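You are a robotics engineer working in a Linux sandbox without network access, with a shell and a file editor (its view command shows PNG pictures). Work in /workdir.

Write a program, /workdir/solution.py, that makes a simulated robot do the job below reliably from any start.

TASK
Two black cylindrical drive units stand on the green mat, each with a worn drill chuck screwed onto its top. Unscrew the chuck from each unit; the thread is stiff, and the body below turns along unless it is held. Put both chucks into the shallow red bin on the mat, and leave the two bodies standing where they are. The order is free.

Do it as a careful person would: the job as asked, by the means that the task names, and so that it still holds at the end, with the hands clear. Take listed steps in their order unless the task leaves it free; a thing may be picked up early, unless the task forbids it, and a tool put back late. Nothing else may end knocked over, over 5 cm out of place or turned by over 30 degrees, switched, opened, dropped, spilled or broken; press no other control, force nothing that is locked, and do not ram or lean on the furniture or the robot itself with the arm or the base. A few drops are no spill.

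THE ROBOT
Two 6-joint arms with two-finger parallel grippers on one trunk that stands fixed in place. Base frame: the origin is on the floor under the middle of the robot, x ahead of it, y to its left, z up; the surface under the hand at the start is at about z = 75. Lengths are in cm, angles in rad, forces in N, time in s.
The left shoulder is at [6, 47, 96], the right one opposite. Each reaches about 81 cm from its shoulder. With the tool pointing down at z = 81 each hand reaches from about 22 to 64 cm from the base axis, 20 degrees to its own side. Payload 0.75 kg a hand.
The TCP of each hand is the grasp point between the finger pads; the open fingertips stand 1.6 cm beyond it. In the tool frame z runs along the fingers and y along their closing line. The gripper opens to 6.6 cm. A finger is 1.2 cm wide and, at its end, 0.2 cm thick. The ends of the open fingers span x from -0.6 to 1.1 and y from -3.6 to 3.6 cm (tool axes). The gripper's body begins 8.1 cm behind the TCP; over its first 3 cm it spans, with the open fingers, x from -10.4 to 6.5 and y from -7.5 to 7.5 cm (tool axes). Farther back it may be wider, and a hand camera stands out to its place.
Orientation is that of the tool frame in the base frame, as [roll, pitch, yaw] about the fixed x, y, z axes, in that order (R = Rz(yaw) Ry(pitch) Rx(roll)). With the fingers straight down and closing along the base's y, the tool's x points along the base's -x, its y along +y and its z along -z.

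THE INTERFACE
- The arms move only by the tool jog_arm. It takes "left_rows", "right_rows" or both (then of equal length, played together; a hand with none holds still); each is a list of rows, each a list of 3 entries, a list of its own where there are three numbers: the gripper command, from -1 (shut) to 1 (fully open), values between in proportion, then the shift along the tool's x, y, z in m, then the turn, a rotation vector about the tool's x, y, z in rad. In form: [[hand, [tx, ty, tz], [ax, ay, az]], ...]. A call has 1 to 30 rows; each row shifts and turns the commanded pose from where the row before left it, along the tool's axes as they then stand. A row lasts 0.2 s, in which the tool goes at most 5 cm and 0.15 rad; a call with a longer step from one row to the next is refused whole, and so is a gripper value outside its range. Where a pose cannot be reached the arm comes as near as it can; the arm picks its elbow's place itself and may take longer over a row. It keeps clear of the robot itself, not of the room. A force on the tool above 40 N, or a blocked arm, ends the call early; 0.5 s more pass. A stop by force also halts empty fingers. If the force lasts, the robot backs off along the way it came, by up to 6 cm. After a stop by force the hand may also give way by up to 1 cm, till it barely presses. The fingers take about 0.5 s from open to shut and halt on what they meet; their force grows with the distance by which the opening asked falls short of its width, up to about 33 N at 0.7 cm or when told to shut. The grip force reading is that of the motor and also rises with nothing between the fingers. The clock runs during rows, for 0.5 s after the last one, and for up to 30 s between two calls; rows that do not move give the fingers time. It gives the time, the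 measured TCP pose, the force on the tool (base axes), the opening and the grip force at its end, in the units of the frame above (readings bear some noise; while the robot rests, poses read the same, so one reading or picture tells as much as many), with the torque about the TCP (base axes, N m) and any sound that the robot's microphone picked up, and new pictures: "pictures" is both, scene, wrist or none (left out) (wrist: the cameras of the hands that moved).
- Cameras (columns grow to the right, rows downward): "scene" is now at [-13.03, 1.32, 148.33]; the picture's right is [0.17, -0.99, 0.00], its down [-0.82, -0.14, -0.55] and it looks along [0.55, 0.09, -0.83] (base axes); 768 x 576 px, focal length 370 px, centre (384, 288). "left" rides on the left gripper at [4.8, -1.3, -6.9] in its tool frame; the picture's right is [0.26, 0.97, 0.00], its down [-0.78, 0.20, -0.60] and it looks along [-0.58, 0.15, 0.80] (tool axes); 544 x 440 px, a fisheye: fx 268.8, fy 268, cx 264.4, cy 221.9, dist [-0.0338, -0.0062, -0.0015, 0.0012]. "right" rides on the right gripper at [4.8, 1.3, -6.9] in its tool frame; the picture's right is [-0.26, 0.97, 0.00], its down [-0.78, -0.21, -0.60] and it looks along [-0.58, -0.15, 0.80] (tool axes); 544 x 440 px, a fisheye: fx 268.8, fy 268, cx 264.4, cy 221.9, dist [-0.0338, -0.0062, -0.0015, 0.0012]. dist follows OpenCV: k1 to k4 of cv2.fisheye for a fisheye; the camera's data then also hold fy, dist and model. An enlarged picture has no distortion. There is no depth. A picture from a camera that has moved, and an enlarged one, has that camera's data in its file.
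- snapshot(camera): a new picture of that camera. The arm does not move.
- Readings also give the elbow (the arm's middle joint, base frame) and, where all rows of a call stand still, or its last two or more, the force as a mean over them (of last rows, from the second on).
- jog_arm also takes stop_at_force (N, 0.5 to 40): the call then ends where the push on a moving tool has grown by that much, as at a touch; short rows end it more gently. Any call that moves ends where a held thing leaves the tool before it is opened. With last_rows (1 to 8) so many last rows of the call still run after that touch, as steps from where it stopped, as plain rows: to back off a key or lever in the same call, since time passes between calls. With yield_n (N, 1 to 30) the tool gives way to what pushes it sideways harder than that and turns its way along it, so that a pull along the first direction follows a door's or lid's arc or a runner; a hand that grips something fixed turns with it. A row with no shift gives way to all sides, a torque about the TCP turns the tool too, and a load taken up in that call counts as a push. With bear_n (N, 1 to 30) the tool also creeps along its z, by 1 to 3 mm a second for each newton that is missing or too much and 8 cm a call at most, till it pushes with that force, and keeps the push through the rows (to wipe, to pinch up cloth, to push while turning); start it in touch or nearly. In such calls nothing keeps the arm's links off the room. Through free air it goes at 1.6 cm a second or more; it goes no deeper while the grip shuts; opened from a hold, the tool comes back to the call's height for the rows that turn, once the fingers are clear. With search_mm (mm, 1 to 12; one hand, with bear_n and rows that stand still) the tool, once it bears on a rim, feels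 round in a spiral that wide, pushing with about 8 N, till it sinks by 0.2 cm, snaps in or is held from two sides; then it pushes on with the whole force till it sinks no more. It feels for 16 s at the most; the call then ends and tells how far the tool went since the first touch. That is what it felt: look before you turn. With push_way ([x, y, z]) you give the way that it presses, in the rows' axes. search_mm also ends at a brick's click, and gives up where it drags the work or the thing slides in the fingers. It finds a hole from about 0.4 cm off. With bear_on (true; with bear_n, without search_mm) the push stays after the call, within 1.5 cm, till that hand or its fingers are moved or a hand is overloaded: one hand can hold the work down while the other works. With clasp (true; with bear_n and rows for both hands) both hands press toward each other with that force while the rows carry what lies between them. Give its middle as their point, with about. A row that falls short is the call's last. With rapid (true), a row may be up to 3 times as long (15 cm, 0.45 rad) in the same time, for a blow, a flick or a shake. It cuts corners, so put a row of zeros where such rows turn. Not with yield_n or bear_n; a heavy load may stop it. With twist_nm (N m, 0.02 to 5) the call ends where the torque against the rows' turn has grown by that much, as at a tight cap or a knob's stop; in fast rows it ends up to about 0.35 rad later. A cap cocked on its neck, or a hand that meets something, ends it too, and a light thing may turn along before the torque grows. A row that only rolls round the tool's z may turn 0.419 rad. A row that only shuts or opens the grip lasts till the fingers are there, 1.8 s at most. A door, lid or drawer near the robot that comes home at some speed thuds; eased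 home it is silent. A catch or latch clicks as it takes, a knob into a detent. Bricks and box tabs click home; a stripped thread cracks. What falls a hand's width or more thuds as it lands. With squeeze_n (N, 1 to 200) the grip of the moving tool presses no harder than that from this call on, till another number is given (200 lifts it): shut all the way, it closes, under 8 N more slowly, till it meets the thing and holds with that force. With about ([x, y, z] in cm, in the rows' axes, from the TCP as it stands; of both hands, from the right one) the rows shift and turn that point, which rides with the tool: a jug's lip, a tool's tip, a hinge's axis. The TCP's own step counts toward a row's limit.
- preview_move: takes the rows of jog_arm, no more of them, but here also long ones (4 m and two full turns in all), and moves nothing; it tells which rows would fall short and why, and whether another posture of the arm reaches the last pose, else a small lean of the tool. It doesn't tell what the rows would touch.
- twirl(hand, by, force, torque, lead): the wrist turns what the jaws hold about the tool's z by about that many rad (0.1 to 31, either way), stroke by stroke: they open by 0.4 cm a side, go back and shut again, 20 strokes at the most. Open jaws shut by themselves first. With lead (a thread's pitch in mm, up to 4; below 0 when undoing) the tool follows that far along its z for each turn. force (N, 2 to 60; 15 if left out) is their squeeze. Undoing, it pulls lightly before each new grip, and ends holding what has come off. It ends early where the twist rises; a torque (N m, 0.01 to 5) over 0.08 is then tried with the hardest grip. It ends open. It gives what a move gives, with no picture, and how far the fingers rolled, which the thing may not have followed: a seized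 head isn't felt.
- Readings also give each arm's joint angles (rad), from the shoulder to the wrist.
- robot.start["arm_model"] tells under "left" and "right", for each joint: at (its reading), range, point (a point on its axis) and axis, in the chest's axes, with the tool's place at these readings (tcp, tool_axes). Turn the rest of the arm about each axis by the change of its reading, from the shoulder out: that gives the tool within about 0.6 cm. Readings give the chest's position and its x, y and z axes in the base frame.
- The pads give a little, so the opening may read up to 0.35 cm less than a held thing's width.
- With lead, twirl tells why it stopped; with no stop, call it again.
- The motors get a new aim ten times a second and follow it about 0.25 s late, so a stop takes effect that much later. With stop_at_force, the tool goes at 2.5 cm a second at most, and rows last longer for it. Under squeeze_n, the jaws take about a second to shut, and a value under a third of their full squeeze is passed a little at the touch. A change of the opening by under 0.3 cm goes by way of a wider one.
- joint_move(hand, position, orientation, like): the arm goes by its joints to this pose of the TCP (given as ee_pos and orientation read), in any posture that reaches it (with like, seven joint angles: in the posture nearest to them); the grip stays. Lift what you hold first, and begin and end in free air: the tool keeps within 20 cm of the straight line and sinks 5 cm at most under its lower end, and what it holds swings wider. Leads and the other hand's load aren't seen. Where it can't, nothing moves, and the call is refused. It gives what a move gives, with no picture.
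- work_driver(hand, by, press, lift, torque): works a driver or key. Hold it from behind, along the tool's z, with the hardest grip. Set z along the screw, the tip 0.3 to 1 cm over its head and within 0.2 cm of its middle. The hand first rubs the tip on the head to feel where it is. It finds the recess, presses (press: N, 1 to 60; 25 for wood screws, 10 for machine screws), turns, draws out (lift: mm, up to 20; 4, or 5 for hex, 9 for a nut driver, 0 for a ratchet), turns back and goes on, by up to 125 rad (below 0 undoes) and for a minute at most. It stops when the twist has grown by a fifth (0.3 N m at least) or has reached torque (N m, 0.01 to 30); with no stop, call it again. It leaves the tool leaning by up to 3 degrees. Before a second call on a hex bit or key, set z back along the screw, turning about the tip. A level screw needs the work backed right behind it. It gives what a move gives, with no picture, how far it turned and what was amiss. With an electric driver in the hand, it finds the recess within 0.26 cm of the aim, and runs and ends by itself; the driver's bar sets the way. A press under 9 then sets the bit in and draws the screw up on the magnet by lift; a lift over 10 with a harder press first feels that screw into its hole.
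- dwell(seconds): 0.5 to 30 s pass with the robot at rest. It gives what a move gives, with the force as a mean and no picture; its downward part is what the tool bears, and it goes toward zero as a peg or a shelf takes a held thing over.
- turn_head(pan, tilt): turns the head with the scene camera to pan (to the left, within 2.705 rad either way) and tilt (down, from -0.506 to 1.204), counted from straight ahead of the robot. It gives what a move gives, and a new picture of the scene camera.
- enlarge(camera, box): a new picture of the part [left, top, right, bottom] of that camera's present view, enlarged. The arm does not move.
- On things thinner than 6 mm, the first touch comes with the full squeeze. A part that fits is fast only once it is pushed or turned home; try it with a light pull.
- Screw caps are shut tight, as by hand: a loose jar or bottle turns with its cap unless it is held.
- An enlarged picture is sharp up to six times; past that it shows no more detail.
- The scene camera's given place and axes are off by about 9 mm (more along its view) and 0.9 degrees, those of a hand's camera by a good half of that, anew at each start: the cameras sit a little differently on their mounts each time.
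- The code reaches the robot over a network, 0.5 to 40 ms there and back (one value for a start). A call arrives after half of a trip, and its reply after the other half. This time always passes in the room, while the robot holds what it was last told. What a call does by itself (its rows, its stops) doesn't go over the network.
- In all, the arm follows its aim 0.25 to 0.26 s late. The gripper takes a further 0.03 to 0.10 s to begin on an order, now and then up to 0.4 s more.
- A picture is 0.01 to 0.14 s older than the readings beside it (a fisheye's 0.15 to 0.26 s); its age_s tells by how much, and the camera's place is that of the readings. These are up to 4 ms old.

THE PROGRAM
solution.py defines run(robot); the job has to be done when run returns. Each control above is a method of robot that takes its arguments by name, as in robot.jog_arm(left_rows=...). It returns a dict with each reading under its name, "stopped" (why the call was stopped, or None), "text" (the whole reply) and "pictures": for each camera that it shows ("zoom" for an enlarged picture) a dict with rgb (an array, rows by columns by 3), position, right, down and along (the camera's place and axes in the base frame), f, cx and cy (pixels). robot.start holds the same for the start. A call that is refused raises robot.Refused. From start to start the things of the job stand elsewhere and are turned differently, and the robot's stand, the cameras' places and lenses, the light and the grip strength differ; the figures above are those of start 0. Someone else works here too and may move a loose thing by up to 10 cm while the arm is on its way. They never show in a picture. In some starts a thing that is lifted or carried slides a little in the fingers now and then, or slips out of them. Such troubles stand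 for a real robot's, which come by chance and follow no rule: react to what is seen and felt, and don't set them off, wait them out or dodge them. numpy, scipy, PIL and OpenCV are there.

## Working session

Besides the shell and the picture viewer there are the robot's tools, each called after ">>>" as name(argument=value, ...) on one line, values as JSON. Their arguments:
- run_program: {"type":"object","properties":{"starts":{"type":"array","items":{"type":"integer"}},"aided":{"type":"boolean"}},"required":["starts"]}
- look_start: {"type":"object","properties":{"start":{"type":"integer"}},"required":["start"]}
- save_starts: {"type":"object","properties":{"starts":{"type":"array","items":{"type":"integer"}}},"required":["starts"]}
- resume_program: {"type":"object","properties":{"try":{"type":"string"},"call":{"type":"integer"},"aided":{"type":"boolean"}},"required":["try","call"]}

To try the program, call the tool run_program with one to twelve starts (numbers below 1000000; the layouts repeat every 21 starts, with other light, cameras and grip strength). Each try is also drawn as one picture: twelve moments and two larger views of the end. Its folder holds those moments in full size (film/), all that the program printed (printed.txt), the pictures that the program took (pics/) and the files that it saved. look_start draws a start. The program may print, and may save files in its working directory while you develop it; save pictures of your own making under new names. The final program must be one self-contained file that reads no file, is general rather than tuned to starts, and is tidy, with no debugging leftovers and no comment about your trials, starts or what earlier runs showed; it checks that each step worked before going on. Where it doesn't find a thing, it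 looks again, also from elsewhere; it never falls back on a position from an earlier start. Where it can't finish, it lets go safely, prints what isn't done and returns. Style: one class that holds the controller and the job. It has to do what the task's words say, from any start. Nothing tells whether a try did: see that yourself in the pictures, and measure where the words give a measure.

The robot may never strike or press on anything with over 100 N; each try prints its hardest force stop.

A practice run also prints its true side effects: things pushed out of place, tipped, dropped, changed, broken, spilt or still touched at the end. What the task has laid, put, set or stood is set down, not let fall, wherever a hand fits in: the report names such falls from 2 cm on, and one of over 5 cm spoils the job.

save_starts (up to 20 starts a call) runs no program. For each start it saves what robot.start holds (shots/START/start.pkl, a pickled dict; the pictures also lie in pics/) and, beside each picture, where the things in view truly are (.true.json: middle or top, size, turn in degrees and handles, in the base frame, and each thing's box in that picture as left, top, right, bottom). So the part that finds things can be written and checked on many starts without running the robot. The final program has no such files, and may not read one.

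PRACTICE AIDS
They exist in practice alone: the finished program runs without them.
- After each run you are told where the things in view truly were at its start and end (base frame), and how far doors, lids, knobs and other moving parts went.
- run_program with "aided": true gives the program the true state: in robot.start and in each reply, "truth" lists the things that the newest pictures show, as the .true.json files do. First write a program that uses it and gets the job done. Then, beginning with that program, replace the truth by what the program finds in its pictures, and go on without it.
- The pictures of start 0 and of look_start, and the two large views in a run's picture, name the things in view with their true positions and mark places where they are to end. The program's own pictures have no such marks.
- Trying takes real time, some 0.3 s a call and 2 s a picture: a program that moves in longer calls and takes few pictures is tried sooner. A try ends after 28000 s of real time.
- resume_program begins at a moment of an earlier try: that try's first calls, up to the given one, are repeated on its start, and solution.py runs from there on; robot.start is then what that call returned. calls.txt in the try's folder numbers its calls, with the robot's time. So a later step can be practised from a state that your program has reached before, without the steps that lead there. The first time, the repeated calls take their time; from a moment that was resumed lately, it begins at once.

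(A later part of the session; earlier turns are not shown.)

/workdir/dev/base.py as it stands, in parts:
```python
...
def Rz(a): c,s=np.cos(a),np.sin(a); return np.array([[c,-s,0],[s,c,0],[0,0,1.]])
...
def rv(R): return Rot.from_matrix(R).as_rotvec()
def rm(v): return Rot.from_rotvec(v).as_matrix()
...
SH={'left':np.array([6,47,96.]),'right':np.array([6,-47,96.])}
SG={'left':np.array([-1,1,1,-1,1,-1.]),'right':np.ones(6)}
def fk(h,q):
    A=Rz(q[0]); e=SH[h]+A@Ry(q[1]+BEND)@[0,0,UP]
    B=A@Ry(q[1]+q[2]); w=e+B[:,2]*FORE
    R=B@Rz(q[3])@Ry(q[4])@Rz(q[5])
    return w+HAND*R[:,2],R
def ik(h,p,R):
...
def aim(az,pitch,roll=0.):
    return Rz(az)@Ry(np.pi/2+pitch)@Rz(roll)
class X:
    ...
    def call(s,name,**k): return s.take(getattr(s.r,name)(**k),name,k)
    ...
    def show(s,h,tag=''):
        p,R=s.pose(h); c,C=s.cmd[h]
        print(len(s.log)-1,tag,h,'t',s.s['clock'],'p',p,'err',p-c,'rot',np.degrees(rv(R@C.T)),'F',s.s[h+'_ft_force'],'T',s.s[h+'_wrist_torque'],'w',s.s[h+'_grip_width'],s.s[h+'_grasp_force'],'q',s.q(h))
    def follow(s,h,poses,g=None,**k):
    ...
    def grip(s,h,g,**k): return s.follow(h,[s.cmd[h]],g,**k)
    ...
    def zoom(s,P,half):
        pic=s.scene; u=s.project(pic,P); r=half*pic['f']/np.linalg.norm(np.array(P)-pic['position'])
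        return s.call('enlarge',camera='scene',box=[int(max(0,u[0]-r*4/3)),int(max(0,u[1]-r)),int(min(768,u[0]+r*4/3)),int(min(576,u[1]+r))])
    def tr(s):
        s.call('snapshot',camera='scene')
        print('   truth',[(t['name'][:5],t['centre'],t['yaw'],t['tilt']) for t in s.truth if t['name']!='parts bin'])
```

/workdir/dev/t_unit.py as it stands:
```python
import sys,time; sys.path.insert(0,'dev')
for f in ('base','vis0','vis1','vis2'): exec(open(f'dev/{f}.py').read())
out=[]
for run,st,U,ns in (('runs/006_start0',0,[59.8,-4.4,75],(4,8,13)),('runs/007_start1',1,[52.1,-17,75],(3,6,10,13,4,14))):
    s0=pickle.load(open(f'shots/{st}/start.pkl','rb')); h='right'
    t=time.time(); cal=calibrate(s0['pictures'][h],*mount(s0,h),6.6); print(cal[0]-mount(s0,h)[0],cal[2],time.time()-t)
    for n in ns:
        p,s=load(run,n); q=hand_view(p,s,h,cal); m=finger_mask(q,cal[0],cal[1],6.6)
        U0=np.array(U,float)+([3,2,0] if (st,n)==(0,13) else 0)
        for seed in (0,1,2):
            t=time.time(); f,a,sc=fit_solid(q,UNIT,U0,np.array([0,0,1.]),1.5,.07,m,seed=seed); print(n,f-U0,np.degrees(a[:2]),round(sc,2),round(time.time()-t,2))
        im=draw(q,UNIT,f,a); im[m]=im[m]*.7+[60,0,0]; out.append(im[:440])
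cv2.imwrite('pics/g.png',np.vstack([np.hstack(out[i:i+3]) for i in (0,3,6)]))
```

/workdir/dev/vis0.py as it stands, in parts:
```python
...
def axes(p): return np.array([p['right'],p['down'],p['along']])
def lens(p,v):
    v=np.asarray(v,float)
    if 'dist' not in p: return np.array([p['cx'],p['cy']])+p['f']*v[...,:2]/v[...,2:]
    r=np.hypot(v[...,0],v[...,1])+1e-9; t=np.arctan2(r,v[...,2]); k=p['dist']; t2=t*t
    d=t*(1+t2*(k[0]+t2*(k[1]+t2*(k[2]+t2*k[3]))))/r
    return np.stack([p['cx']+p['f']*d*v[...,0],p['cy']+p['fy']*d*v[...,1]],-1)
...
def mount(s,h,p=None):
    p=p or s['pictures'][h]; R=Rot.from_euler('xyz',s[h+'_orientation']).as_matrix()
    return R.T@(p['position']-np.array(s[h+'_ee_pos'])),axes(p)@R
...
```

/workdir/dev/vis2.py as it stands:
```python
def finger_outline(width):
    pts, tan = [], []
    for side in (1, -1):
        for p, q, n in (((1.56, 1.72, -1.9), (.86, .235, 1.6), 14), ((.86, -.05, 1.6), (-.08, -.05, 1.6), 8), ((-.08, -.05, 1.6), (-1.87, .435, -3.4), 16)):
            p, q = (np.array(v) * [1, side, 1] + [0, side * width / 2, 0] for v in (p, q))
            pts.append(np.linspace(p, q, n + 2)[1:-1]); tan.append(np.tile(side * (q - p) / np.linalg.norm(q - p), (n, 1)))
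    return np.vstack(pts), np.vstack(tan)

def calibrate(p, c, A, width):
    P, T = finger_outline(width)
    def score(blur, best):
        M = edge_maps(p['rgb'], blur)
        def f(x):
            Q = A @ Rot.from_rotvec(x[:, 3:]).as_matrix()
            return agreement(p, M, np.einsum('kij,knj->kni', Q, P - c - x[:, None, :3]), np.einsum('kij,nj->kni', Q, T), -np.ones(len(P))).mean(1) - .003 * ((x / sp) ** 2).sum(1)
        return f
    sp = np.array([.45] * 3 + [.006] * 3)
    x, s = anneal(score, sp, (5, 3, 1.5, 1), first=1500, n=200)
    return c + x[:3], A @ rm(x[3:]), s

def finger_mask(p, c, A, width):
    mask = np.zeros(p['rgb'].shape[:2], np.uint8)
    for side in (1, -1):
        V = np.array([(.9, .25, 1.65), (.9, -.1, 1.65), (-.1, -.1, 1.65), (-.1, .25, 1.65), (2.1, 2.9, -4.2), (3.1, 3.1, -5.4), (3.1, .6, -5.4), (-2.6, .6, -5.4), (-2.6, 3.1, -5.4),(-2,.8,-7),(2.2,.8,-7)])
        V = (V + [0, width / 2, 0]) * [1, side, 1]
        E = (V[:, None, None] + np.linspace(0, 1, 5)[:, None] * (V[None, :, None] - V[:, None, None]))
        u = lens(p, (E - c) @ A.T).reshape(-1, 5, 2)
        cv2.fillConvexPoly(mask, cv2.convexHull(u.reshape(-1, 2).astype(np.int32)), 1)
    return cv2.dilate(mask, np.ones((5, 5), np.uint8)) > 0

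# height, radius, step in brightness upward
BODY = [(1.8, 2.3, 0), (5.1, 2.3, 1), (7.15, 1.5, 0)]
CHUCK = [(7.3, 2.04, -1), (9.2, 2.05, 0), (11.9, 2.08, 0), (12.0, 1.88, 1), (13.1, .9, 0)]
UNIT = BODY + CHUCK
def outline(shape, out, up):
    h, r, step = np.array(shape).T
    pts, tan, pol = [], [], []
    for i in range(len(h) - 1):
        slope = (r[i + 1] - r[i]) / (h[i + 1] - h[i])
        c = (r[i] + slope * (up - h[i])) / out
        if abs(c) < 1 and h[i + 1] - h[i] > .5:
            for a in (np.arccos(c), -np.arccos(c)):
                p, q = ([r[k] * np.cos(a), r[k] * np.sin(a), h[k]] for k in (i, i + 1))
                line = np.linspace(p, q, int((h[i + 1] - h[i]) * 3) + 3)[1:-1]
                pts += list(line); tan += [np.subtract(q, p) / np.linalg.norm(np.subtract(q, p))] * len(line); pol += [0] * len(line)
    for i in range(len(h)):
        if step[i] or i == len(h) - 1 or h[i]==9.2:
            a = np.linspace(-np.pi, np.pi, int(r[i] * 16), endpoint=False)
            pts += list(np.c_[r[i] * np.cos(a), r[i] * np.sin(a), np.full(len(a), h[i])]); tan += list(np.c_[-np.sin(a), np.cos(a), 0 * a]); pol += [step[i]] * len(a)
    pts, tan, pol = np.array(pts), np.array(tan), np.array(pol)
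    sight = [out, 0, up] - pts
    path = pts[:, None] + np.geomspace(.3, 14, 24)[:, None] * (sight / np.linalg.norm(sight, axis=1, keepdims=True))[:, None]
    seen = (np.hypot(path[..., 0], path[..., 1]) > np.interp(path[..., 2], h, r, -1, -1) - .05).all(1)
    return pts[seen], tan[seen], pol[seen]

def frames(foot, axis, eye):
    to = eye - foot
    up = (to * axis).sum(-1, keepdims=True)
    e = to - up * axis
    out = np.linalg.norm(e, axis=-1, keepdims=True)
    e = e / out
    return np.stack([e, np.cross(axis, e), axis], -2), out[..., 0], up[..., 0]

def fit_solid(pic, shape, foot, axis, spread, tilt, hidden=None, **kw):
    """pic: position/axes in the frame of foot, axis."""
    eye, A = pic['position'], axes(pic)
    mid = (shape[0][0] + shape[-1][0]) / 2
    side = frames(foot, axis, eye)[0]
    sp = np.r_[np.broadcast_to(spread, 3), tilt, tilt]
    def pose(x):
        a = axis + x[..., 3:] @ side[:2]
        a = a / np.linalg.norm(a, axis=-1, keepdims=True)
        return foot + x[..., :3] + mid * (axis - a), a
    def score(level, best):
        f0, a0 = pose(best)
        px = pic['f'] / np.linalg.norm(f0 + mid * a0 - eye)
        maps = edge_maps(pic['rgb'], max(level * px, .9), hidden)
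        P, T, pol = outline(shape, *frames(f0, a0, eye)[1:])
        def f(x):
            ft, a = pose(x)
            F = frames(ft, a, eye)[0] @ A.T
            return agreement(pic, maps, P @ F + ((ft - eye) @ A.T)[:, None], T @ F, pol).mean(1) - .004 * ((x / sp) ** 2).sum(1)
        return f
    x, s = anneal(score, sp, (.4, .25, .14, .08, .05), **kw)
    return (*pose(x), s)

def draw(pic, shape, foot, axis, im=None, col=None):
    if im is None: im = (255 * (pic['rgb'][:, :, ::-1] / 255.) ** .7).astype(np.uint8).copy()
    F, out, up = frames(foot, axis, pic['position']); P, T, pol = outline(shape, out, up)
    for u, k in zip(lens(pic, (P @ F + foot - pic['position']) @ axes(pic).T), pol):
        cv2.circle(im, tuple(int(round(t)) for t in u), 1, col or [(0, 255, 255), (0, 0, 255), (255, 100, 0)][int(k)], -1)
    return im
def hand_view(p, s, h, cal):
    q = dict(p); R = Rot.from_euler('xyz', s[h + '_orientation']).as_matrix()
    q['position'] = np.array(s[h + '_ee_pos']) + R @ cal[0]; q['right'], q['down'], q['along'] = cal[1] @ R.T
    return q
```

View /workdir/pics/g.png

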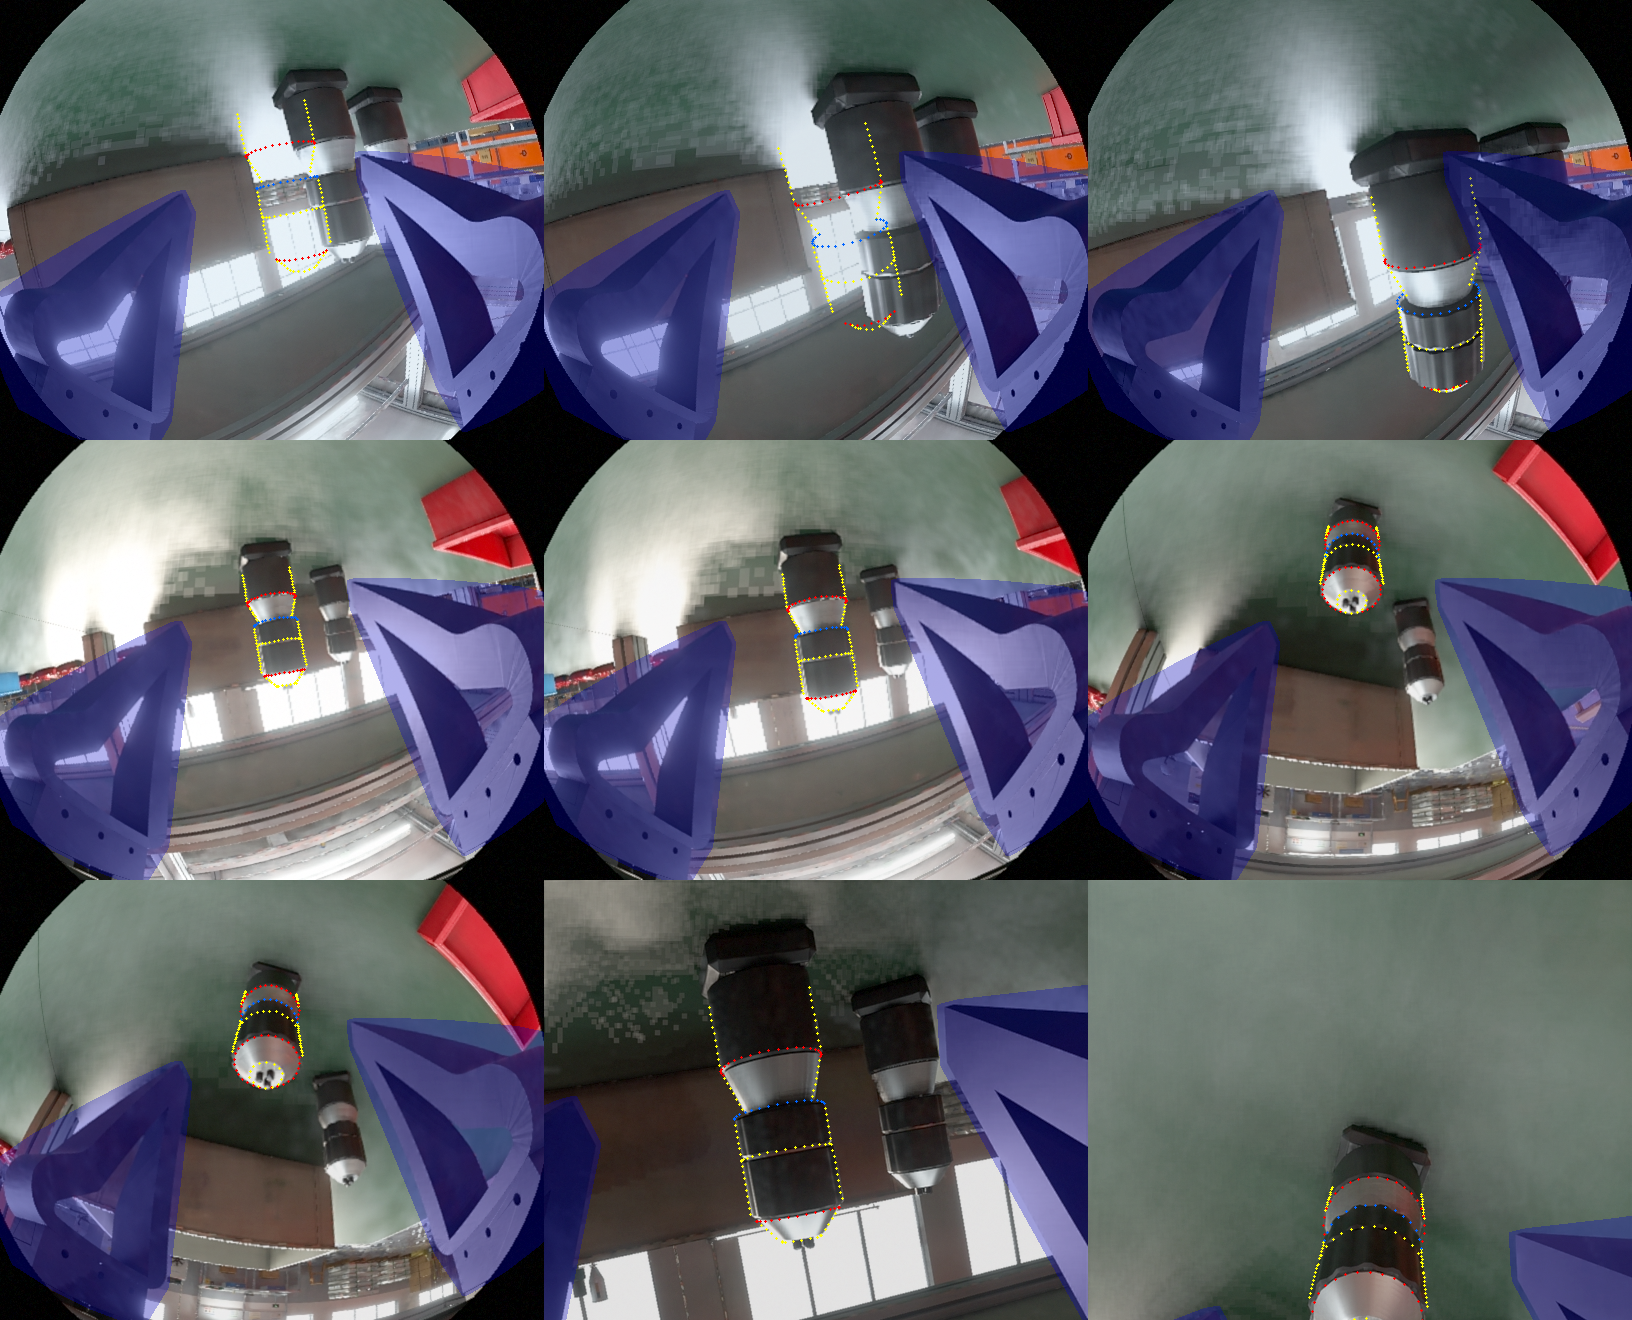

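```bash
cd /workdir; cat > dev/vis1.py <<'EOF'
def unit(v):
    return v / (np.linalg.norm(v, axis=-1, keepdims=True) + 1e-12)

def sample(image, at):
    """Bilinear lookup at pixel positions of any shape."""
    flat = at.reshape(at.shape[0], -1, 2).astype(np.float32)
    return cv2.remap(image, flat, None, cv2.INTER_LINEAR).reshape(at.shape[:-1] + image.shape[2:])

def edge_maps(rgb, blur, hidden=None):
    img = cv2.GaussianBlur(np.log(rgb.astype(np.float32) + 15), (0, 0), blur)
    gx, gy = cv2.Sobel(img, -1, 1, 0) * (blur / 8), cv2.Sobel(img, -1, 0, 1) * (blur / 8)
    xx, yy, xy = (gx * gx).mean(2), (gy * gy).mean(2), (gx * gy).mean(2)
    size = 2 * int(1.5 * blur + .5) + 1
    peak = cv2.dilate(xx + yy, np.ones((size, size), np.uint8)) + .03 ** 2
    maps = np.dstack([(xx - yy) / peak, 2 * xy / peak, gx.mean(2) / np.sqrt(peak), gy.mean(2) / np.sqrt(peak)])
    if hidden is not None:
        maps[hidden] = 0
    return maps.astype(np.float32)

def edge_match(maps, at, normal, polarity):
    m, nx, ny = sample(maps, at), normal[..., 0], normal[..., 1]
    plain = m[..., 0] * (nx * nx - ny * ny) + m[..., 1] * 2 * nx * ny
    signed = (m[..., 2] * nx + m[..., 3] * ny) * polarity
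    return np.where(polarity == 0, plain, signed * np.abs(signed))

def fit(pic, model, spread, blurs, hidden=None, tries=4000, seeds=40, seed=0, draws=None):
    """model(x_ref) -> place(x) -> (K,N,3) camera frame transform; points, tangents, polarity, dark"""
    spread = np.asarray(spread, float)
    x = np.random.default_rng(seed).normal(size=(tries, len(spread))) * spread if draws is None else draws
    x[0] = 0
    grey = cv2.GaussianBlur(pic['rgb'].astype(np.float32).mean(2), (0, 0), 1.5)
    bright = np.clip((grey - 90) / 60, 0, 1) * (1 if hidden is None else ~hidden)
    shown = np.ones_like(grey) if hidden is None else (~hidden).astype(np.float32)
    place, points, tangents, polarity, dark = model(x[0])
    def contour(x):
        at = lens(pic, place(x, points))
        way = unit(lens(pic, place(x, points + .05 * tangents)) - at)
        return at, way[..., ::-1] * [1, -1]
    def score(x):
        at, normal = contour(x)
        seen = np.maximum(sample(shown, at).mean(1), .7)
        s = edge_match(maps, at, normal, polarity).mean(1) / seen - .005 * ((x / spread) ** 2).sum(1)
        return s - .6 * sample(bright, lens(pic, place(x, dark))).mean(1) if len(dark) else s
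    for k, blur in enumerate(blurs):
        maps = edge_maps(pic['rgb'], blur, hidden)
        if k == 0:
            s = np.concatenate([score(part) for part in np.array_split(x, 1 + len(x) // 1500)])
        order = np.argsort(-s)[:600]
        marks, keep = lens(pic, place(x[order], points[::10])), []
        for i in range(len(order)):
            if len(keep) < max(seeds >> k, 2) and all(np.abs(marks[i] - marks[j]).mean() > .6 * blur for j in keep):
                keep.append(i)
        x = x[order[keep]]
        if k:
            place, points, tangents, polarity, dark = model(x[0])
        steps = np.linspace(-2.5, 2.5, 15) * blur
        for _ in range(4):
            at, normal = contour(x)
            match = edge_match(maps, at[:, :, None] + steps[:, None] * normal[:, :, None], normal[:, :, None], polarity[:, None])
            pull = (match.clip(0) * np.exp(-.5 * (steps / (2.5 * blur)) ** 2)) ** 6
            miss = (pull * steps).sum(2) / (pull.sum(2) + 1e-12)
            weight = match.max(2).clip(0) / (1 + (miss / blur) ** 2) / blur ** 2
            J = np.stack([((lens(pic, place(x + d, points)) - at) * normal).sum(2) * 100 for d in np.diag(spread) / 100], 2)
            JW = (J * weight[..., None]).transpose(0, 2, 1)
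            x = x + spread * np.linalg.solve(JW @ J + np.eye(len(spread)), JW @ miss[..., None] - (x / spread)[..., None])[..., 0]
        s = score(x)
    return x[np.argmax(s)], s.max()
EOF
python3 - <<'EOF'
s=open('/workdir/dev/vis2.py').read()
a=s.index('def calibrate'); b=s.index('def finger_mask')
s=s[:a]+'''def calibrate(p, c, A, width):
    P, T = finger_outline(width)
    def place(x, points):
        return (points - c - x[:, None, :3]) @ (A @ rm(x[:, 3:])).transpose(0, 2, 1)
    x, s = fit(p, lambda x: (place, P, T, -np.ones(len(P)), []), [.5] * 3 + [.006] * 3, (5, 3, 1.5, 1), tries=1500, seeds=16)
    return c + x[:3], A @ rm(x[3:]), s

'''+s[b:]
a=s.index('def fit_solid'); b=s.index('def draw')
s=s[:a]+'''def fit_solid(pic, shape, foot, axis, spread, tilt, hidden=None, **kw):
    eye, A = pic['position'], axes(pic)
    mid = (shape[0][0] + shape[-1][0]) / 2
    side = frames(foot, axis, eye)[0]
    def pose(x):
        a = unit(axis + x[..., 3:] @ side[:2])
        return foot + x[..., :3] + mid * (axis - a), a
    def place(x, points):
        ft, a = pose(x)
        return points @ (frames(ft, a, eye)[0] @ A.T) + ((ft - eye) @ A.T)[:, None]
    px = pic['f'] / np.linalg.norm(foot + mid * axis - eye)
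    x, s = fit(pic, lambda x: (place, *outline(shape, *frames(*pose(x), eye)[1:])), np.r_[np.broadcast_to(spread, 3), tilt, tilt], [max(b * px, .9) for b in (.35, .2, .11, .06)], hidden, **kw)
    return (*pose(x), s)

'''+s[b:]
a=s.index("    pts, tan, pol = np.array(pts)"); b=s.index('def frames')
s=s[:a]+'''    def visible(pts):
        path = pts[:, None] + np.geomspace(.3, 14, 24)[:, None] * unit([out, 0, up] - pts)[:, None]
        return (np.hypot(path[..., 0], path[..., 1]) > np.interp(path[..., 2], h, r, -1, -1) - .05).all(1)
    pts, tan, pol = np.array(pts), np.array(tan), np.array(pol)
    dark = np.array([[np.interp(z, h, r) * np.cos(a), np.interp(z, h, r) * np.sin(a), z] for z in (2.5, 3.5, 4.5, 8, 10, 11) if h[0] < z < h[-1] for a in (-.9, -.45, 0, .45, .9)])
    seen = visible(pts)
    return pts[seen], tan[seen], pol[seen], dark[visible(dark)]

'''+s[b:]
s=s.replace("P, T, pol = outline(shape, out, up)","P, T, pol, _ = outline(shape, out, up)")
open('/workdir/dev/vis2.py','w').write(s)
EOF
sed -i 's/np.array(\[0,0,1.\]),1.5,.07/np.array([0,0,1.]),2.2,.07/' dev/t_unit.py; python3 dev/t_unit.py
```

```text
[ 0.04 -0.36  0.32] 0.7720693802394907 0.3997933864593506
4 [-1.56  3.07  1.37] [-3.61 -0.43] 0.36 0.87
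4 [-1.53  3.13  1.4 ] [-3.7  -0.98] 0.36 0.84
4 [-1.53  3.13  1.4 ] [-3.68 -0.99] 0.37 1.02
8 [-1.94  1.78  1.06] [-5.25  5.3 ] 0.2 1.15
8 [-2.11  1.62  1.03] [-4.1   6.26] 0.2 1.07
8 [-2.1   1.63  1.03] [-4.12  6.24] 0.2 1.06
13 [-2.18  2.52  1.04] [-0.37 -0.6 ] 0.3 1.14
13 [-1.93  2.77  0.99] [-2.23 -2.52] 0.33 1.05
13 [-2.18  2.52  1.04] [-0.38 -0.6 ] 0.3 0.93
[-0.2  -0.17 -0.06] 0.6369465070440133 0.47437524795532227
3 [ 1.05  0.   -2.94] [-0.73 -2.99] 0.38 0.96
3 [ 1.18  0.05 -2.92] [-1.43 -3.19] 0.38 0.92
3 [ 1.2   0.05 -2.92] [-1.52 -3.21] 0.38 0.9
6 [ 2.27  0.37 -1.85] [-0.18 -1.8 ] 0.36 0.84
6 [ 2.27  0.37 -1.85] [-0.17 -1.66] 0.37 0.81
6 [ 2.3   0.37 -1.85] [-0.23 -1.56] 0.37 0.86
10 [2.88 1.62 0.41] [-3.01 -3.11] 0.5 0.91
10 [2.88 1.62 0.41] [-3.01 -3.11] 0.5 0.85
10 [2.88 1.62 0.41] [-3.01 -3.11] 0.5 0.91
13 [ 2.7   1.25 -0.31] [-2.74 -2.38] 0.54 0.79
13 [ 2.7   1.25 -0.31] [-2.74 -2.39] 0.54 0.84
13 [ 2.7   1.25 -0.31] [-2.74 -2.38] 0.54 0.85
4 [ 1.07 -0.11 -2.45] [ 3.3  -0.47] 0.38 1.01
4 [ 1.08 -0.11 -2.45] [ 3.3  -0.44] 0.38 0.78
4 [ 1.08 -0.11 -2.45] [ 3.3  -0.44] 0.38 0.77
14 [2.88 1.48 0.06] [-3.3  -3.16] 0.49 0.71
14 [2.88 1.48 0.06] [-3.3  -3.16] 0.49 0.95
14 [2.88 1.48 0.06] [-3.3  -3.16] 0.49 0.91
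```

```bash
cd /workdir; cat >> dev/vis2.py <<'EOF'
def crop(pic, shape, foot, axis, size=420):
    F, out, up = frames(foot, axis, pic['position']); P, T, pol, _ = outline(shape, out, up)
    u = lens(pic, (P @ F + foot - pic['position']) @ axes(pic).T)
    c = (u.min(0) + u.max(0)) / 2; r = (u.max(0) - u.min(0)).max() * .65; k = size / 2 / r
    M = np.array([[k, 0, size / 2 - k * c[0]], [0, k, size / 2 - k * c[1]]])
    im = cv2.warpAffine((255 * (pic['rgb'][:, :, ::-1] / 255.) ** .7).astype(np.uint8), M, (size, size), flags=cv2.INTER_CUBIC)
    for v, q in zip(u @ M[:, :2].T + M[:, 2], pol): cv2.circle(im, tuple(int(round(t)) for t in v), 1, [(0, 255, 255), (0, 0, 255), (255, 100, 0)][int(q)], -1)
    return im
EOF
sed -i 's/im=draw(q,UNIT,f,a); im\[m\]=im\[m\]\*.7+\[60,0,0\]; out.append(im\[:440\])/out.append(crop(q,UNIT,f,a))/; s/for seed in (0,1,2)/for seed in (0,)/' dev/t_unit.py; python3 dev/t_unit.py >/dev/null
```

```text
(no output)
```

View /workdir/pics/g.png

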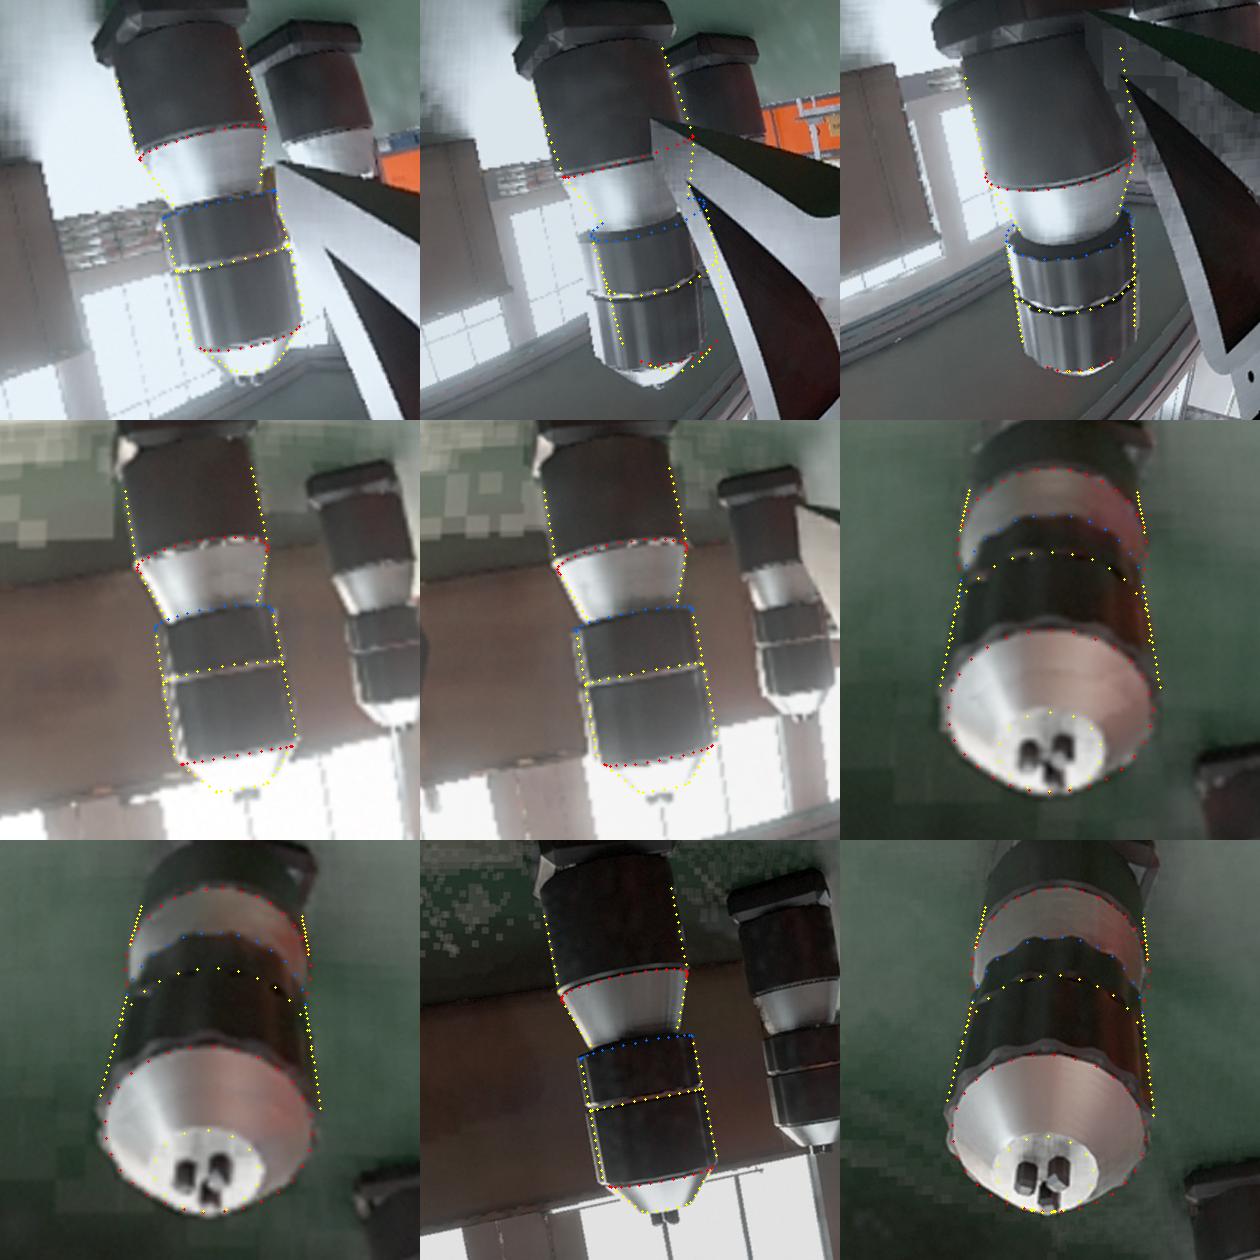

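```bash
cd /workdir; python3 - <<'EOF'
s=open('/workdir/dev/vis2.py').read()
s=s.replace("BODY = [(1.8, 2.3, 0), (5.1, 2.3, 1), (7.15, 1.5, 0)]","BODY = [(1.8, 2.29, 0), (5.05, 2.29, 0), (5.15, 2.2, 1), (7.15, 1.5, -1)]")
open('/workdir/dev/vis2.py','w').write(s)
EOF
cat > dev/ctl.py <<'EOF'
LEAD_LO=np.array([-3,-29,-8.5,-3,-4,-3])*1e-3; LEAD_HI=np.array([3,9,6.5,3,4,3])*1e-3
Z=np.array([0,0,1.])
def near(h,p,R,q0):
    sol=ik(h,np.array(p,float),R)
    return min(sol,key=lambda q:np.abs(q-q0).sum()) if sol else None
def lean(a): 
    v=np.cross(Z,a); return rm(unit(v)*np.arccos(np.clip(a[2],-1,1)))
class Y(X):
    def __init__(s,robot):
        super().__init__(robot); s.cal={}
    def calib(s,st):
        for h in SH:
            s.cal[h]=calibrate(st['pictures'][h],*mount(st,h),6.6); print('cal',h,s.cal[h][0],s.cal[h][2])
    def travel(s,h,p,R,branch=None):
        sol=ik(h,np.array(p,float),R); q=min(sol,key=lambda q:abs(q[3])) if branch is None else near(h,p,R,branch)
        s.call('joint_move',hand=h,position=[float(v) for v in p],orientation=Rot.from_matrix(R).as_euler('xyz').tolist(),like=np.insert(q*SG[h],2,0).tolist())
        s.cmd[h]=(np.array(p,float),R)
    def slide(s,h,P,Q=None,step=2.,rstep=.1,g=None,hold=1,**k):
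        p,R=s.pose(h); Q=R if Q is None else Q; v=rv(R.T@Q); q=near(h,p,R,s.q(h)); lead=near(h,*s.cmd[h],q)-q
        n=max(1,int(np.ceil(max(np.linalg.norm(P-p)/step,np.linalg.norm(v)/rstep)))); poses=[]
        for t in np.arange(1,n+1)/n:
            qn=near(h,p+(P-p)*t,R@rm(v*t),q); d=qn-q; q=qn
            lead=np.where(d>0,np.maximum(lead,np.minimum(LEAD_HI,lead+10*d)),np.minimum(lead,np.maximum(LEAD_LO,lead+10*d)))
            poses.append(fk(h,q+lead))
        out=[]; a=s.cmd[h]
        for b in poses:
            v=rv(a[1].T@b[1]); m=int(max(np.linalg.norm(b[0]-a[0])/4.8,np.linalg.norm(v)/.145))+1
            out+=[(a[0]+(b[0]-a[0])*t,a[1]@rm(v*t)) for t in np.arange(1,m+1)/m]; a=b
        r=s.follow(h,out+[out[-1]]*hold,g,**k)
        p,R=s.pose(h); print('  slide',len(s.log)-1,h,'miss',p-P,np.degrees(rv(R@Q.T)),'F',s.s[h+'_ft_force'],'q',s.q(h),'lead',(near(h,*s.cmd[h],s.q(h))-s.q(h))*1000)
        return r
    def reach(s,h,P,Q,tol=.2,**k):
        for i in range(3):
            s.slide(h,P,Q,**k)
            if np.linalg.norm(s.pose(h)[0]-P)<tol: break
    def see(s,h,shape,foot,axis,spread,tilt):
        p=s.call('snapshot',camera=h)['pictures'][h]; q=hand_view(p,s.s,h,s.cal[h])
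        m=finger_mask(q,s.cal[h][0],s.cal[h][1],s.s[h+'_grip_width'])
        f,a,sc=fit_solid(q,shape,foot,axis,spread,tilt,m)
        cv2.imwrite('fit%03d.png'%(len(s.log)-1),crop(q,shape,f,a))
        s.log[-1][2]['fit']=(shape,foot,axis,spread,tilt,s.cal[h],f,a,sc)
        print('  see',len(s.log)-1,h,'foot',f,'moved',f-foot,'tilt',np.degrees(a[:2]),'score %.2f'%sc)
        return f,a
    def pick(s,h,U,az,pitch,height,deep=.3):
        f,a=np.array(U,float),Z
        def goal(back,up=0):
            R=lean(a)@aim(az,pitch); return f+(height+up)*a-(back+deep)*R[:,2]-.3*R[:,0],R
        s.travel(h,*goal(12,7)); s.show(h); s.call('dwell',seconds=.5)
        f,a=s.see(h,UNIT,f,a,2.2,.06)
        for back,up,sp in ((9,2.5,.9),(4.5,.7,.6)):
            s.reach(h,*goal(back,up),tol=.5); f,a=s.see(h,UNIT,f,a,sp,.025)
        s.reach(h,*goal(0),step=1); f,a=s.see(h,UNIT,f,a,.4,.02)
        print('  off',s.pose(h)[1].T@(goal(0)[0]-s.pose(h)[0]))
        return f,a
EOF
cat > dev/e5.py <<'EOF'
def run(robot):
    x=Y(robot); x.calib(robot.start); h='right'
    U=min([np.array(t['centre'][:2]+[75.]) for t in x.truth if t['name']=='drive unit'],key=lambda u:u[1])
    x.travel('left',[30,35,108],aim(0,np.pi/2)); x.show('left')
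    az=np.radians(62)
    f,a=x.pick(h,U,az,np.radians(20),4.4)
    x.zoom(U+[-2,-4,8],12); x.tr()
    x.grip(h,-1); x.show(h); x.tr(); f,a=x.see(h,UNIT,f,a,.4,.02)
    p,R=x.pose(h); x.reach(h,p+[0,0,7],R,step=1); x.tr()
    R2=Rz(np.radians(20))@R
    x.reach(h,np.array([40,8,86.4]),R2,step=1.5); x.tr(); x.see(h,UNIT,x.pose(h)[0]+R2@R.T@(f-p),R2@R.T@a,.4,.02)
    x.zoom(np.array([40,6,90]),14)
EOF
cat dev/base.py dev/vis0.py dev/vis1.py dev/vis2.py dev/ctl.py dev/e5.py > solution.py
```

```text
(no output)
```

>>> run_program(starts=[0], aided=true)

```text
start 0: the program ran to its end; ended at 35 s after 31 calls; force stops 3, the hardest at 40 N; side effects: drive was pushed out of place; asm rework was pushed out of place; drive is still touched; drive/cap is still touched; picture: runs/009_start0/film.png
truly, at the start (base frame, cm): drive unit middle [59.9, 4.7, 78.6], turned -162.0 degrees; keyless chuck middle [59.9, 4.7, 85.5], turned -162.0 degrees; parts bin middle [39.7, 8.3, 77.3], turned -131.0 degrees; drive unit middle [59.8, -4.4, 78.6], turned -159.0 degrees; keyless chuck middle [59.8, -4.4, 85.5], turned -159.0 degrees
truly, at the end (base frame, cm): drive unit middle [59.9, 4.7, 78.6], turned -162.0 degrees; keyless chuck middle [59.9, 4.7, 85.5], turned -162.0 degrees; parts bin middle [35.1, 12.4, 77.3], turned -134.0 degrees; drive unit middle [43.1, 6.4, 82.4], turned -152.0 degrees; keyless chuck middle [43.2, 6.5, 89.3], turned -151.0 degrees
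 -3.2, 2.9] q [ 0.58  0.97  1.36 -0.99 -0.58  0.72] lead [ 0.11  1.17 -0.74  4.27 -0.55 -2.11]
   >> 23 jog_arm stops so far: 2, the hardest at 40 N | stopped in row 6 (right hand): the force on the tool passed its limit at 40 N (the readings are from after the stop); the commanded pose is now the measured one
   STOPPED stopped in row 6 (right hand): the force on the tool passed its limit at 40 N (the readings are from after the stop); the commanded pose is now the measured one
  slide 23 right miss [-0.96 -0.73 -7.05] [-2.93  3.21  0.23] F [-1.5, 0.5, -0.8] q [ 0.58  0.96  1.36 -1.02 -0.57  0.75] lead [-0.13  1.83 -0.35  3.62 -1.84 -1.98]
   >> 24 jog_arm stops so far: 3, the hardest at 40 N | stopped in row 6 (right hand): the force on the tool passed its limit at 40 N (the readings are from after the stop); the commanded pose is now the measured one
   STOPPED stopped in row 6 (right hand): the force on the tool passed its limit at 40 N (the readings are from after the stop); the commanded pose is now the measured one
  slide 24 right miss [-1.21 -0.92 -7.03] [-3.72  4.    0.3 ] F [0.6, 0.4, -0.4] q [ 0.58  0.95  1.38 -1.04 -0.56  0.78] lead [-0.31  0.9   0.5   1.29 -2.35 -0.91]
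   >> 25 snapshot taken
   truth [('drive', [59.9, 4.7, 78.6], -162.0, 0), ('keyle', [59.9, 4.7, 85.5], -162.0, 0), ('drive', [58.5, -5.4, 78.7], -159.0, 1), ('keyle', [58.6, -5.5, 85.6], -159.0, 1), ('parts', [100.0, -15.0, 83.0], 90.0, 0)]
   >> 26 jog_arm stops so far: 3, the hardest at 40 N
  slide 26 right miss [ 0.07 -0.3  -1.38] [-1.41  0.23 -0.41] F [5.7, 4.9, -15.9] q [ 0.85  0.82  1.51 -1.03 -0.64  0.72] lead [  3.95 -46.25 -11.24  -3.3  -15.97  11.49]
   >> 27 jog_arm stops so far: 3, the hardest at 40 N
  slide 27 right miss [-0.03 -0.09 -0.19] [-0.31 -0.14  0.31] F [0.8, 0.1, -15.1] q [ 0.85  0.8   1.51 -1.04 -0.65  0.73] lead [  5.05 -48.1  -10.64   6.22 -17.97  10.51]
   >> 28 jog_arm stops so far: 3, the hardest at 40 N
  slide 28 right miss [-0.06  0.   -0.1 ] [-0.45 -0.41  0.13] F [3.2, 1.3, -14.9] q [ 0.86  0.8   1.51 -1.04 -0.64  0.73] lead [  4.93 -47.87 -11.13  16.48  -6.91  -3.51]
   >> 29 snapshot taken
   truth [('drive', [59.9, 4.7, 78.6], -162.0, 0), ('keyle', [59.9, 4.7, 85.5], -162.0, 0), ('drive', [43.1, 6.4, 82.4], -152.0, 2), ('keyle', [43.2, 6.5, 89.3], -151.0, 2)]
   >> 30 snapshot taken
  see 30 right foot [39.98  7.88 81.58] moved [ 0.02 -0.04 -0.2 ] tilt [-0.55 -1.78] score 0.14
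   >> 31 enlarge 4.39 times; it has an f, cx and cy of its own
```

```bash
cd /workdir; r=runs/009_start0; grep -v "snapshot taken" $r/printed.txt | head -32 | cut -c1-260; ls $r/*.png | tr '\n' ' '
```

```text
cal left [ 5.04 -1.31 -6.89] 0.5826003995268493
cal right [ 4.85  0.94 -6.63] 0.7720693802394907
1  left t 2.3 p [ 30.24  34.72 107.41] err [ 0.24 -0.28 -0.59] rot [0.49 1.2  0.03] F [11.8, -6.0, 7.3] T [0.11, 0.28, 0.04] w 6.6 0.1 q [-0.47 -0.27  1.81 -0.    1.62 -0.47]
2  right t 5.6 p [ 54.41 -14.43  90.62] err [-0.01  0.08 -0.27] rot [-0.34 -0.06 -0.2 ] F [3.2, 4.3, 4.3] T [-0.18, 0.08, -0.33] w 6.59 0.1 q [ 0.39  0.56  1.77 -1.18 -0.7   0.79]
  see 4 right foot [56.44 -1.57 75.48] moved [-3.36  2.83  0.48] tilt [-1.09 -2.08] score 0.50
  slide 5 right miss [-0.27 -0.19 -1.03] [-0.78  0.81 -0.05] F [-11.5, -7.7, 8.0] q [ 0.51  0.72  1.77 -0.87 -0.74  0.51] lead [  2.79  -3.79 -15.9   -1.87  -7.     6.6 ]
  slide 6 right miss [-0.13  0.05 -0.6 ] [-0.24  0.49  0.24] F [-3.7, -1.9, -4.8] q [ 0.51  0.72  1.76 -0.88 -0.75  0.53] lead [ -0.42 -41.79 -12.5    2.13  -7.2    0.6 ]
  slide 7 right miss [-0.13 -0.08 -0.63] [-0.58  0.33  0.  ] F [13.8, 8.1, -11.1] q [ 0.51  0.71  1.77 -0.87 -0.74  0.52] lead [ -3.21 -49.64   4.1    5.13  -0.34   1.6 ]
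  see 8 right foot [57.34 -1.34 76.13] moved [0.9  0.22 0.65] tilt [-3.1  -2.46] score 0.34
  slide 9 right miss [-0.31 -0.31 -1.24] [-0.8   1.13 -0.01] F [-13.7, -10.6, 7.4] q [ 0.55  0.88  1.55 -0.83 -0.7   0.51] lead [  4.74  -5.3  -15.93   4.87   3.6    3.18]
  slide 10 right miss [-0.23  0.   -0.91] [-0.3   0.72  0.02] F [-4.4, -2.4, -4.4] q [ 0.56  0.88  1.54 -0.83 -0.7   0.51] lead [  0.66 -43.3  -16.41   1.07  -6.4    0.18]
  slide 11 right miss [-0.07 -0.06 -0.56] [-0.32  0.39  0.12] F [-1.7, -0.2, -9.1] q [ 0.55  0.88  1.54 -0.84 -0.7   0.52] lead [ -1.26 -53.68  -8.27   4.87   3.6   -0.82]
  see 12 right foot [57.33 -1.81 76.09] moved [-0.01 -0.47 -0.04] tilt [-1.41 -2.34] score 0.25
  slide 13 right miss [-0.34 -0.27 -1.33] [-1.07  0.85 -0.24] F [-15.0, -12.0, 8.9] q [ 0.59  1.02  1.32 -0.91 -0.6   0.65] lead [  1.33  -4.6  -18.34  -8.22  -3.69  11.79]
  slide 14 right miss [-0.19 -0.04 -0.85] [-0.33  0.88 -0.06] F [-4.7, -1.5, -4.3] q [ 0.59  1.02  1.31 -0.92 -0.61  0.66] lead [ -4.67 -42.6  -17.17  -6.24  -6.69   5.13]
  slide 15 right miss [-0.07 -0.11 -0.66] [-0.29  0.35  0.  ] F [14.3, 11.2, -12.0] q [ 0.58  1.02  1.31 -0.92 -0.61  0.65] lead [ -2.93 -53.37  -2.17   4.78  -4.89  -2.21]
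  see 16 right foot [57.15 -2.29 75.8 ] moved [-0.18 -0.48 -0.29] tilt [-0.39 -1.32] score 0.32
  off [-0.28 -0.11 -0.36]
   >> 17 enlarge 6.26 times; it has an f, cx and cy of its own
   truth [('drive', [59.9, 4.7, 78.6], -162.0, 0), ('keyle', [59.9, 4.7, 85.5], -162.0, 0), ('drive', [59.8, -4.4, 78.6], -159.0, 0), ('keyle', [59.8, -4.4, 85.5], -159.0, 0), ('parts', [100.0, -15.0, 83.0], 90.0, 0)]
19  right t 22.6 p [57.05 -2.32 80.24] err [-0.8  -0.36 -3.73] rot [-2.11  2.59  0.22] F [12.9, 9.0, -6.2] T [-0.02, 0.07, -0.18] w 4.35 32.7 q [ 0.58  1.01  1.31 -0.92 -0.61  0.65]
   truth [('drive', [59.9, 4.7, 78.6], -162.0, 0), ('keyle', [59.9, 4.7, 85.5], -162.0, 0), ('drive', [59.7, -4.4, 78.6], -159.0, 0), ('keyle', [59.7, -4.4, 85.5], -159.0, 0), ('parts', [100.0, -15.0, 83.0], 90.0, 0)]
  see 21 right foot [57.04 -2.4  75.72] moved [-0.11 -0.11 -0.08] tilt [-0.81 -1.  ] score 0.30
   >> 22 jog_arm stops so far: 1, the hardest at 40 N | stopped in row 6 (right hand): the force on the tool passed its limit at 40 N (the readings are from after the stop); the commanded pose is now the measured one
   STOPPED stopped in row 6 (right hand): the force on the tool passed its limit at 40 N (the readings are from after the stop); the commanded pose is now the measured one
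  slide 22 right miss [-0.8  -0.64 -7.  ] [-2.55  2.26  0.23] F [-5.4, -3.2, 2.9] q [ 0.58  0.97  1.36 -0.99 -0.58  0.72] lead [ 0.11  1.17 -0.74  4.27 -0.55 -2.11]
   >> 23 jog_arm stops so far: 2, the hardest at 40 N | stopped in row 6 (right hand): the force on the tool passed its limit at 40 N (the readings are from after the stop); the commanded pose is now the measured one
   STOPPED stopped in row 6 (right hand): the force on the tool passed its limit at 40 N (the readings are from after the stop); the commanded pose is now the measured one
  slide 23 right miss [-0.96 -0.73 -7.05] [-2.93  3.21  0.23] F [-1.5, 0.5, -0.8] q [ 0.58  0.96  1.36 -1.02 -0.57  0.75] lead [-0.13  1.83 -0.35  3.62 -1.84 -1.98]
   >> 24 jog_arm stops so far: 3, the hardest at 40 N | stopped in row 6 (right hand): the force on the tool passed its limit at 40 N (the readings are from after the stop); the commanded pose is now the measured one
   STOPPED stopped in row 6 (right hand): the force on the tool passed its limit at 40 N (the readings are from after the stop); the commanded pose is now the measured one
  slide 24 right miss [-1.21 -0.92 -7.03] [-3.72  4.    0.3 ] F [0.6, 0.4, -0.4] q [ 0.58  0.95  1.38 -1.04 -0.56  0.78] lead [-0.31  0.9   0.5   1.29 -2.35 -0.91]
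runs/009_start0/film.png runs/009_start0/fit004.png runs/009_start0/fit008.png runs/009_start0/fit012.png runs/009_start0/fit016.png runs/009_start0/fit021.png runs/009_start0/fit030.png runs/009_start0/p000_left.png runs/009_start0/p000_right.png runs/009_start0/p000_scene.png runs/009_start0/p004_right.png runs/009_start0/p008_right.png runs/009_start0/p012_right.png runs/009_start0/p016_right.png runs/009_start0/p017_zoom.png runs/009_start0/p018_scene.png runs/009_start0/p020_scene.png runs/009_start0/p021_right.png runs/009_start0/p025_scene.png runs/009_start0/p029_scene.png runs/009_start0/p030_right.png runs/009_start0/p031_zoom.png 
```

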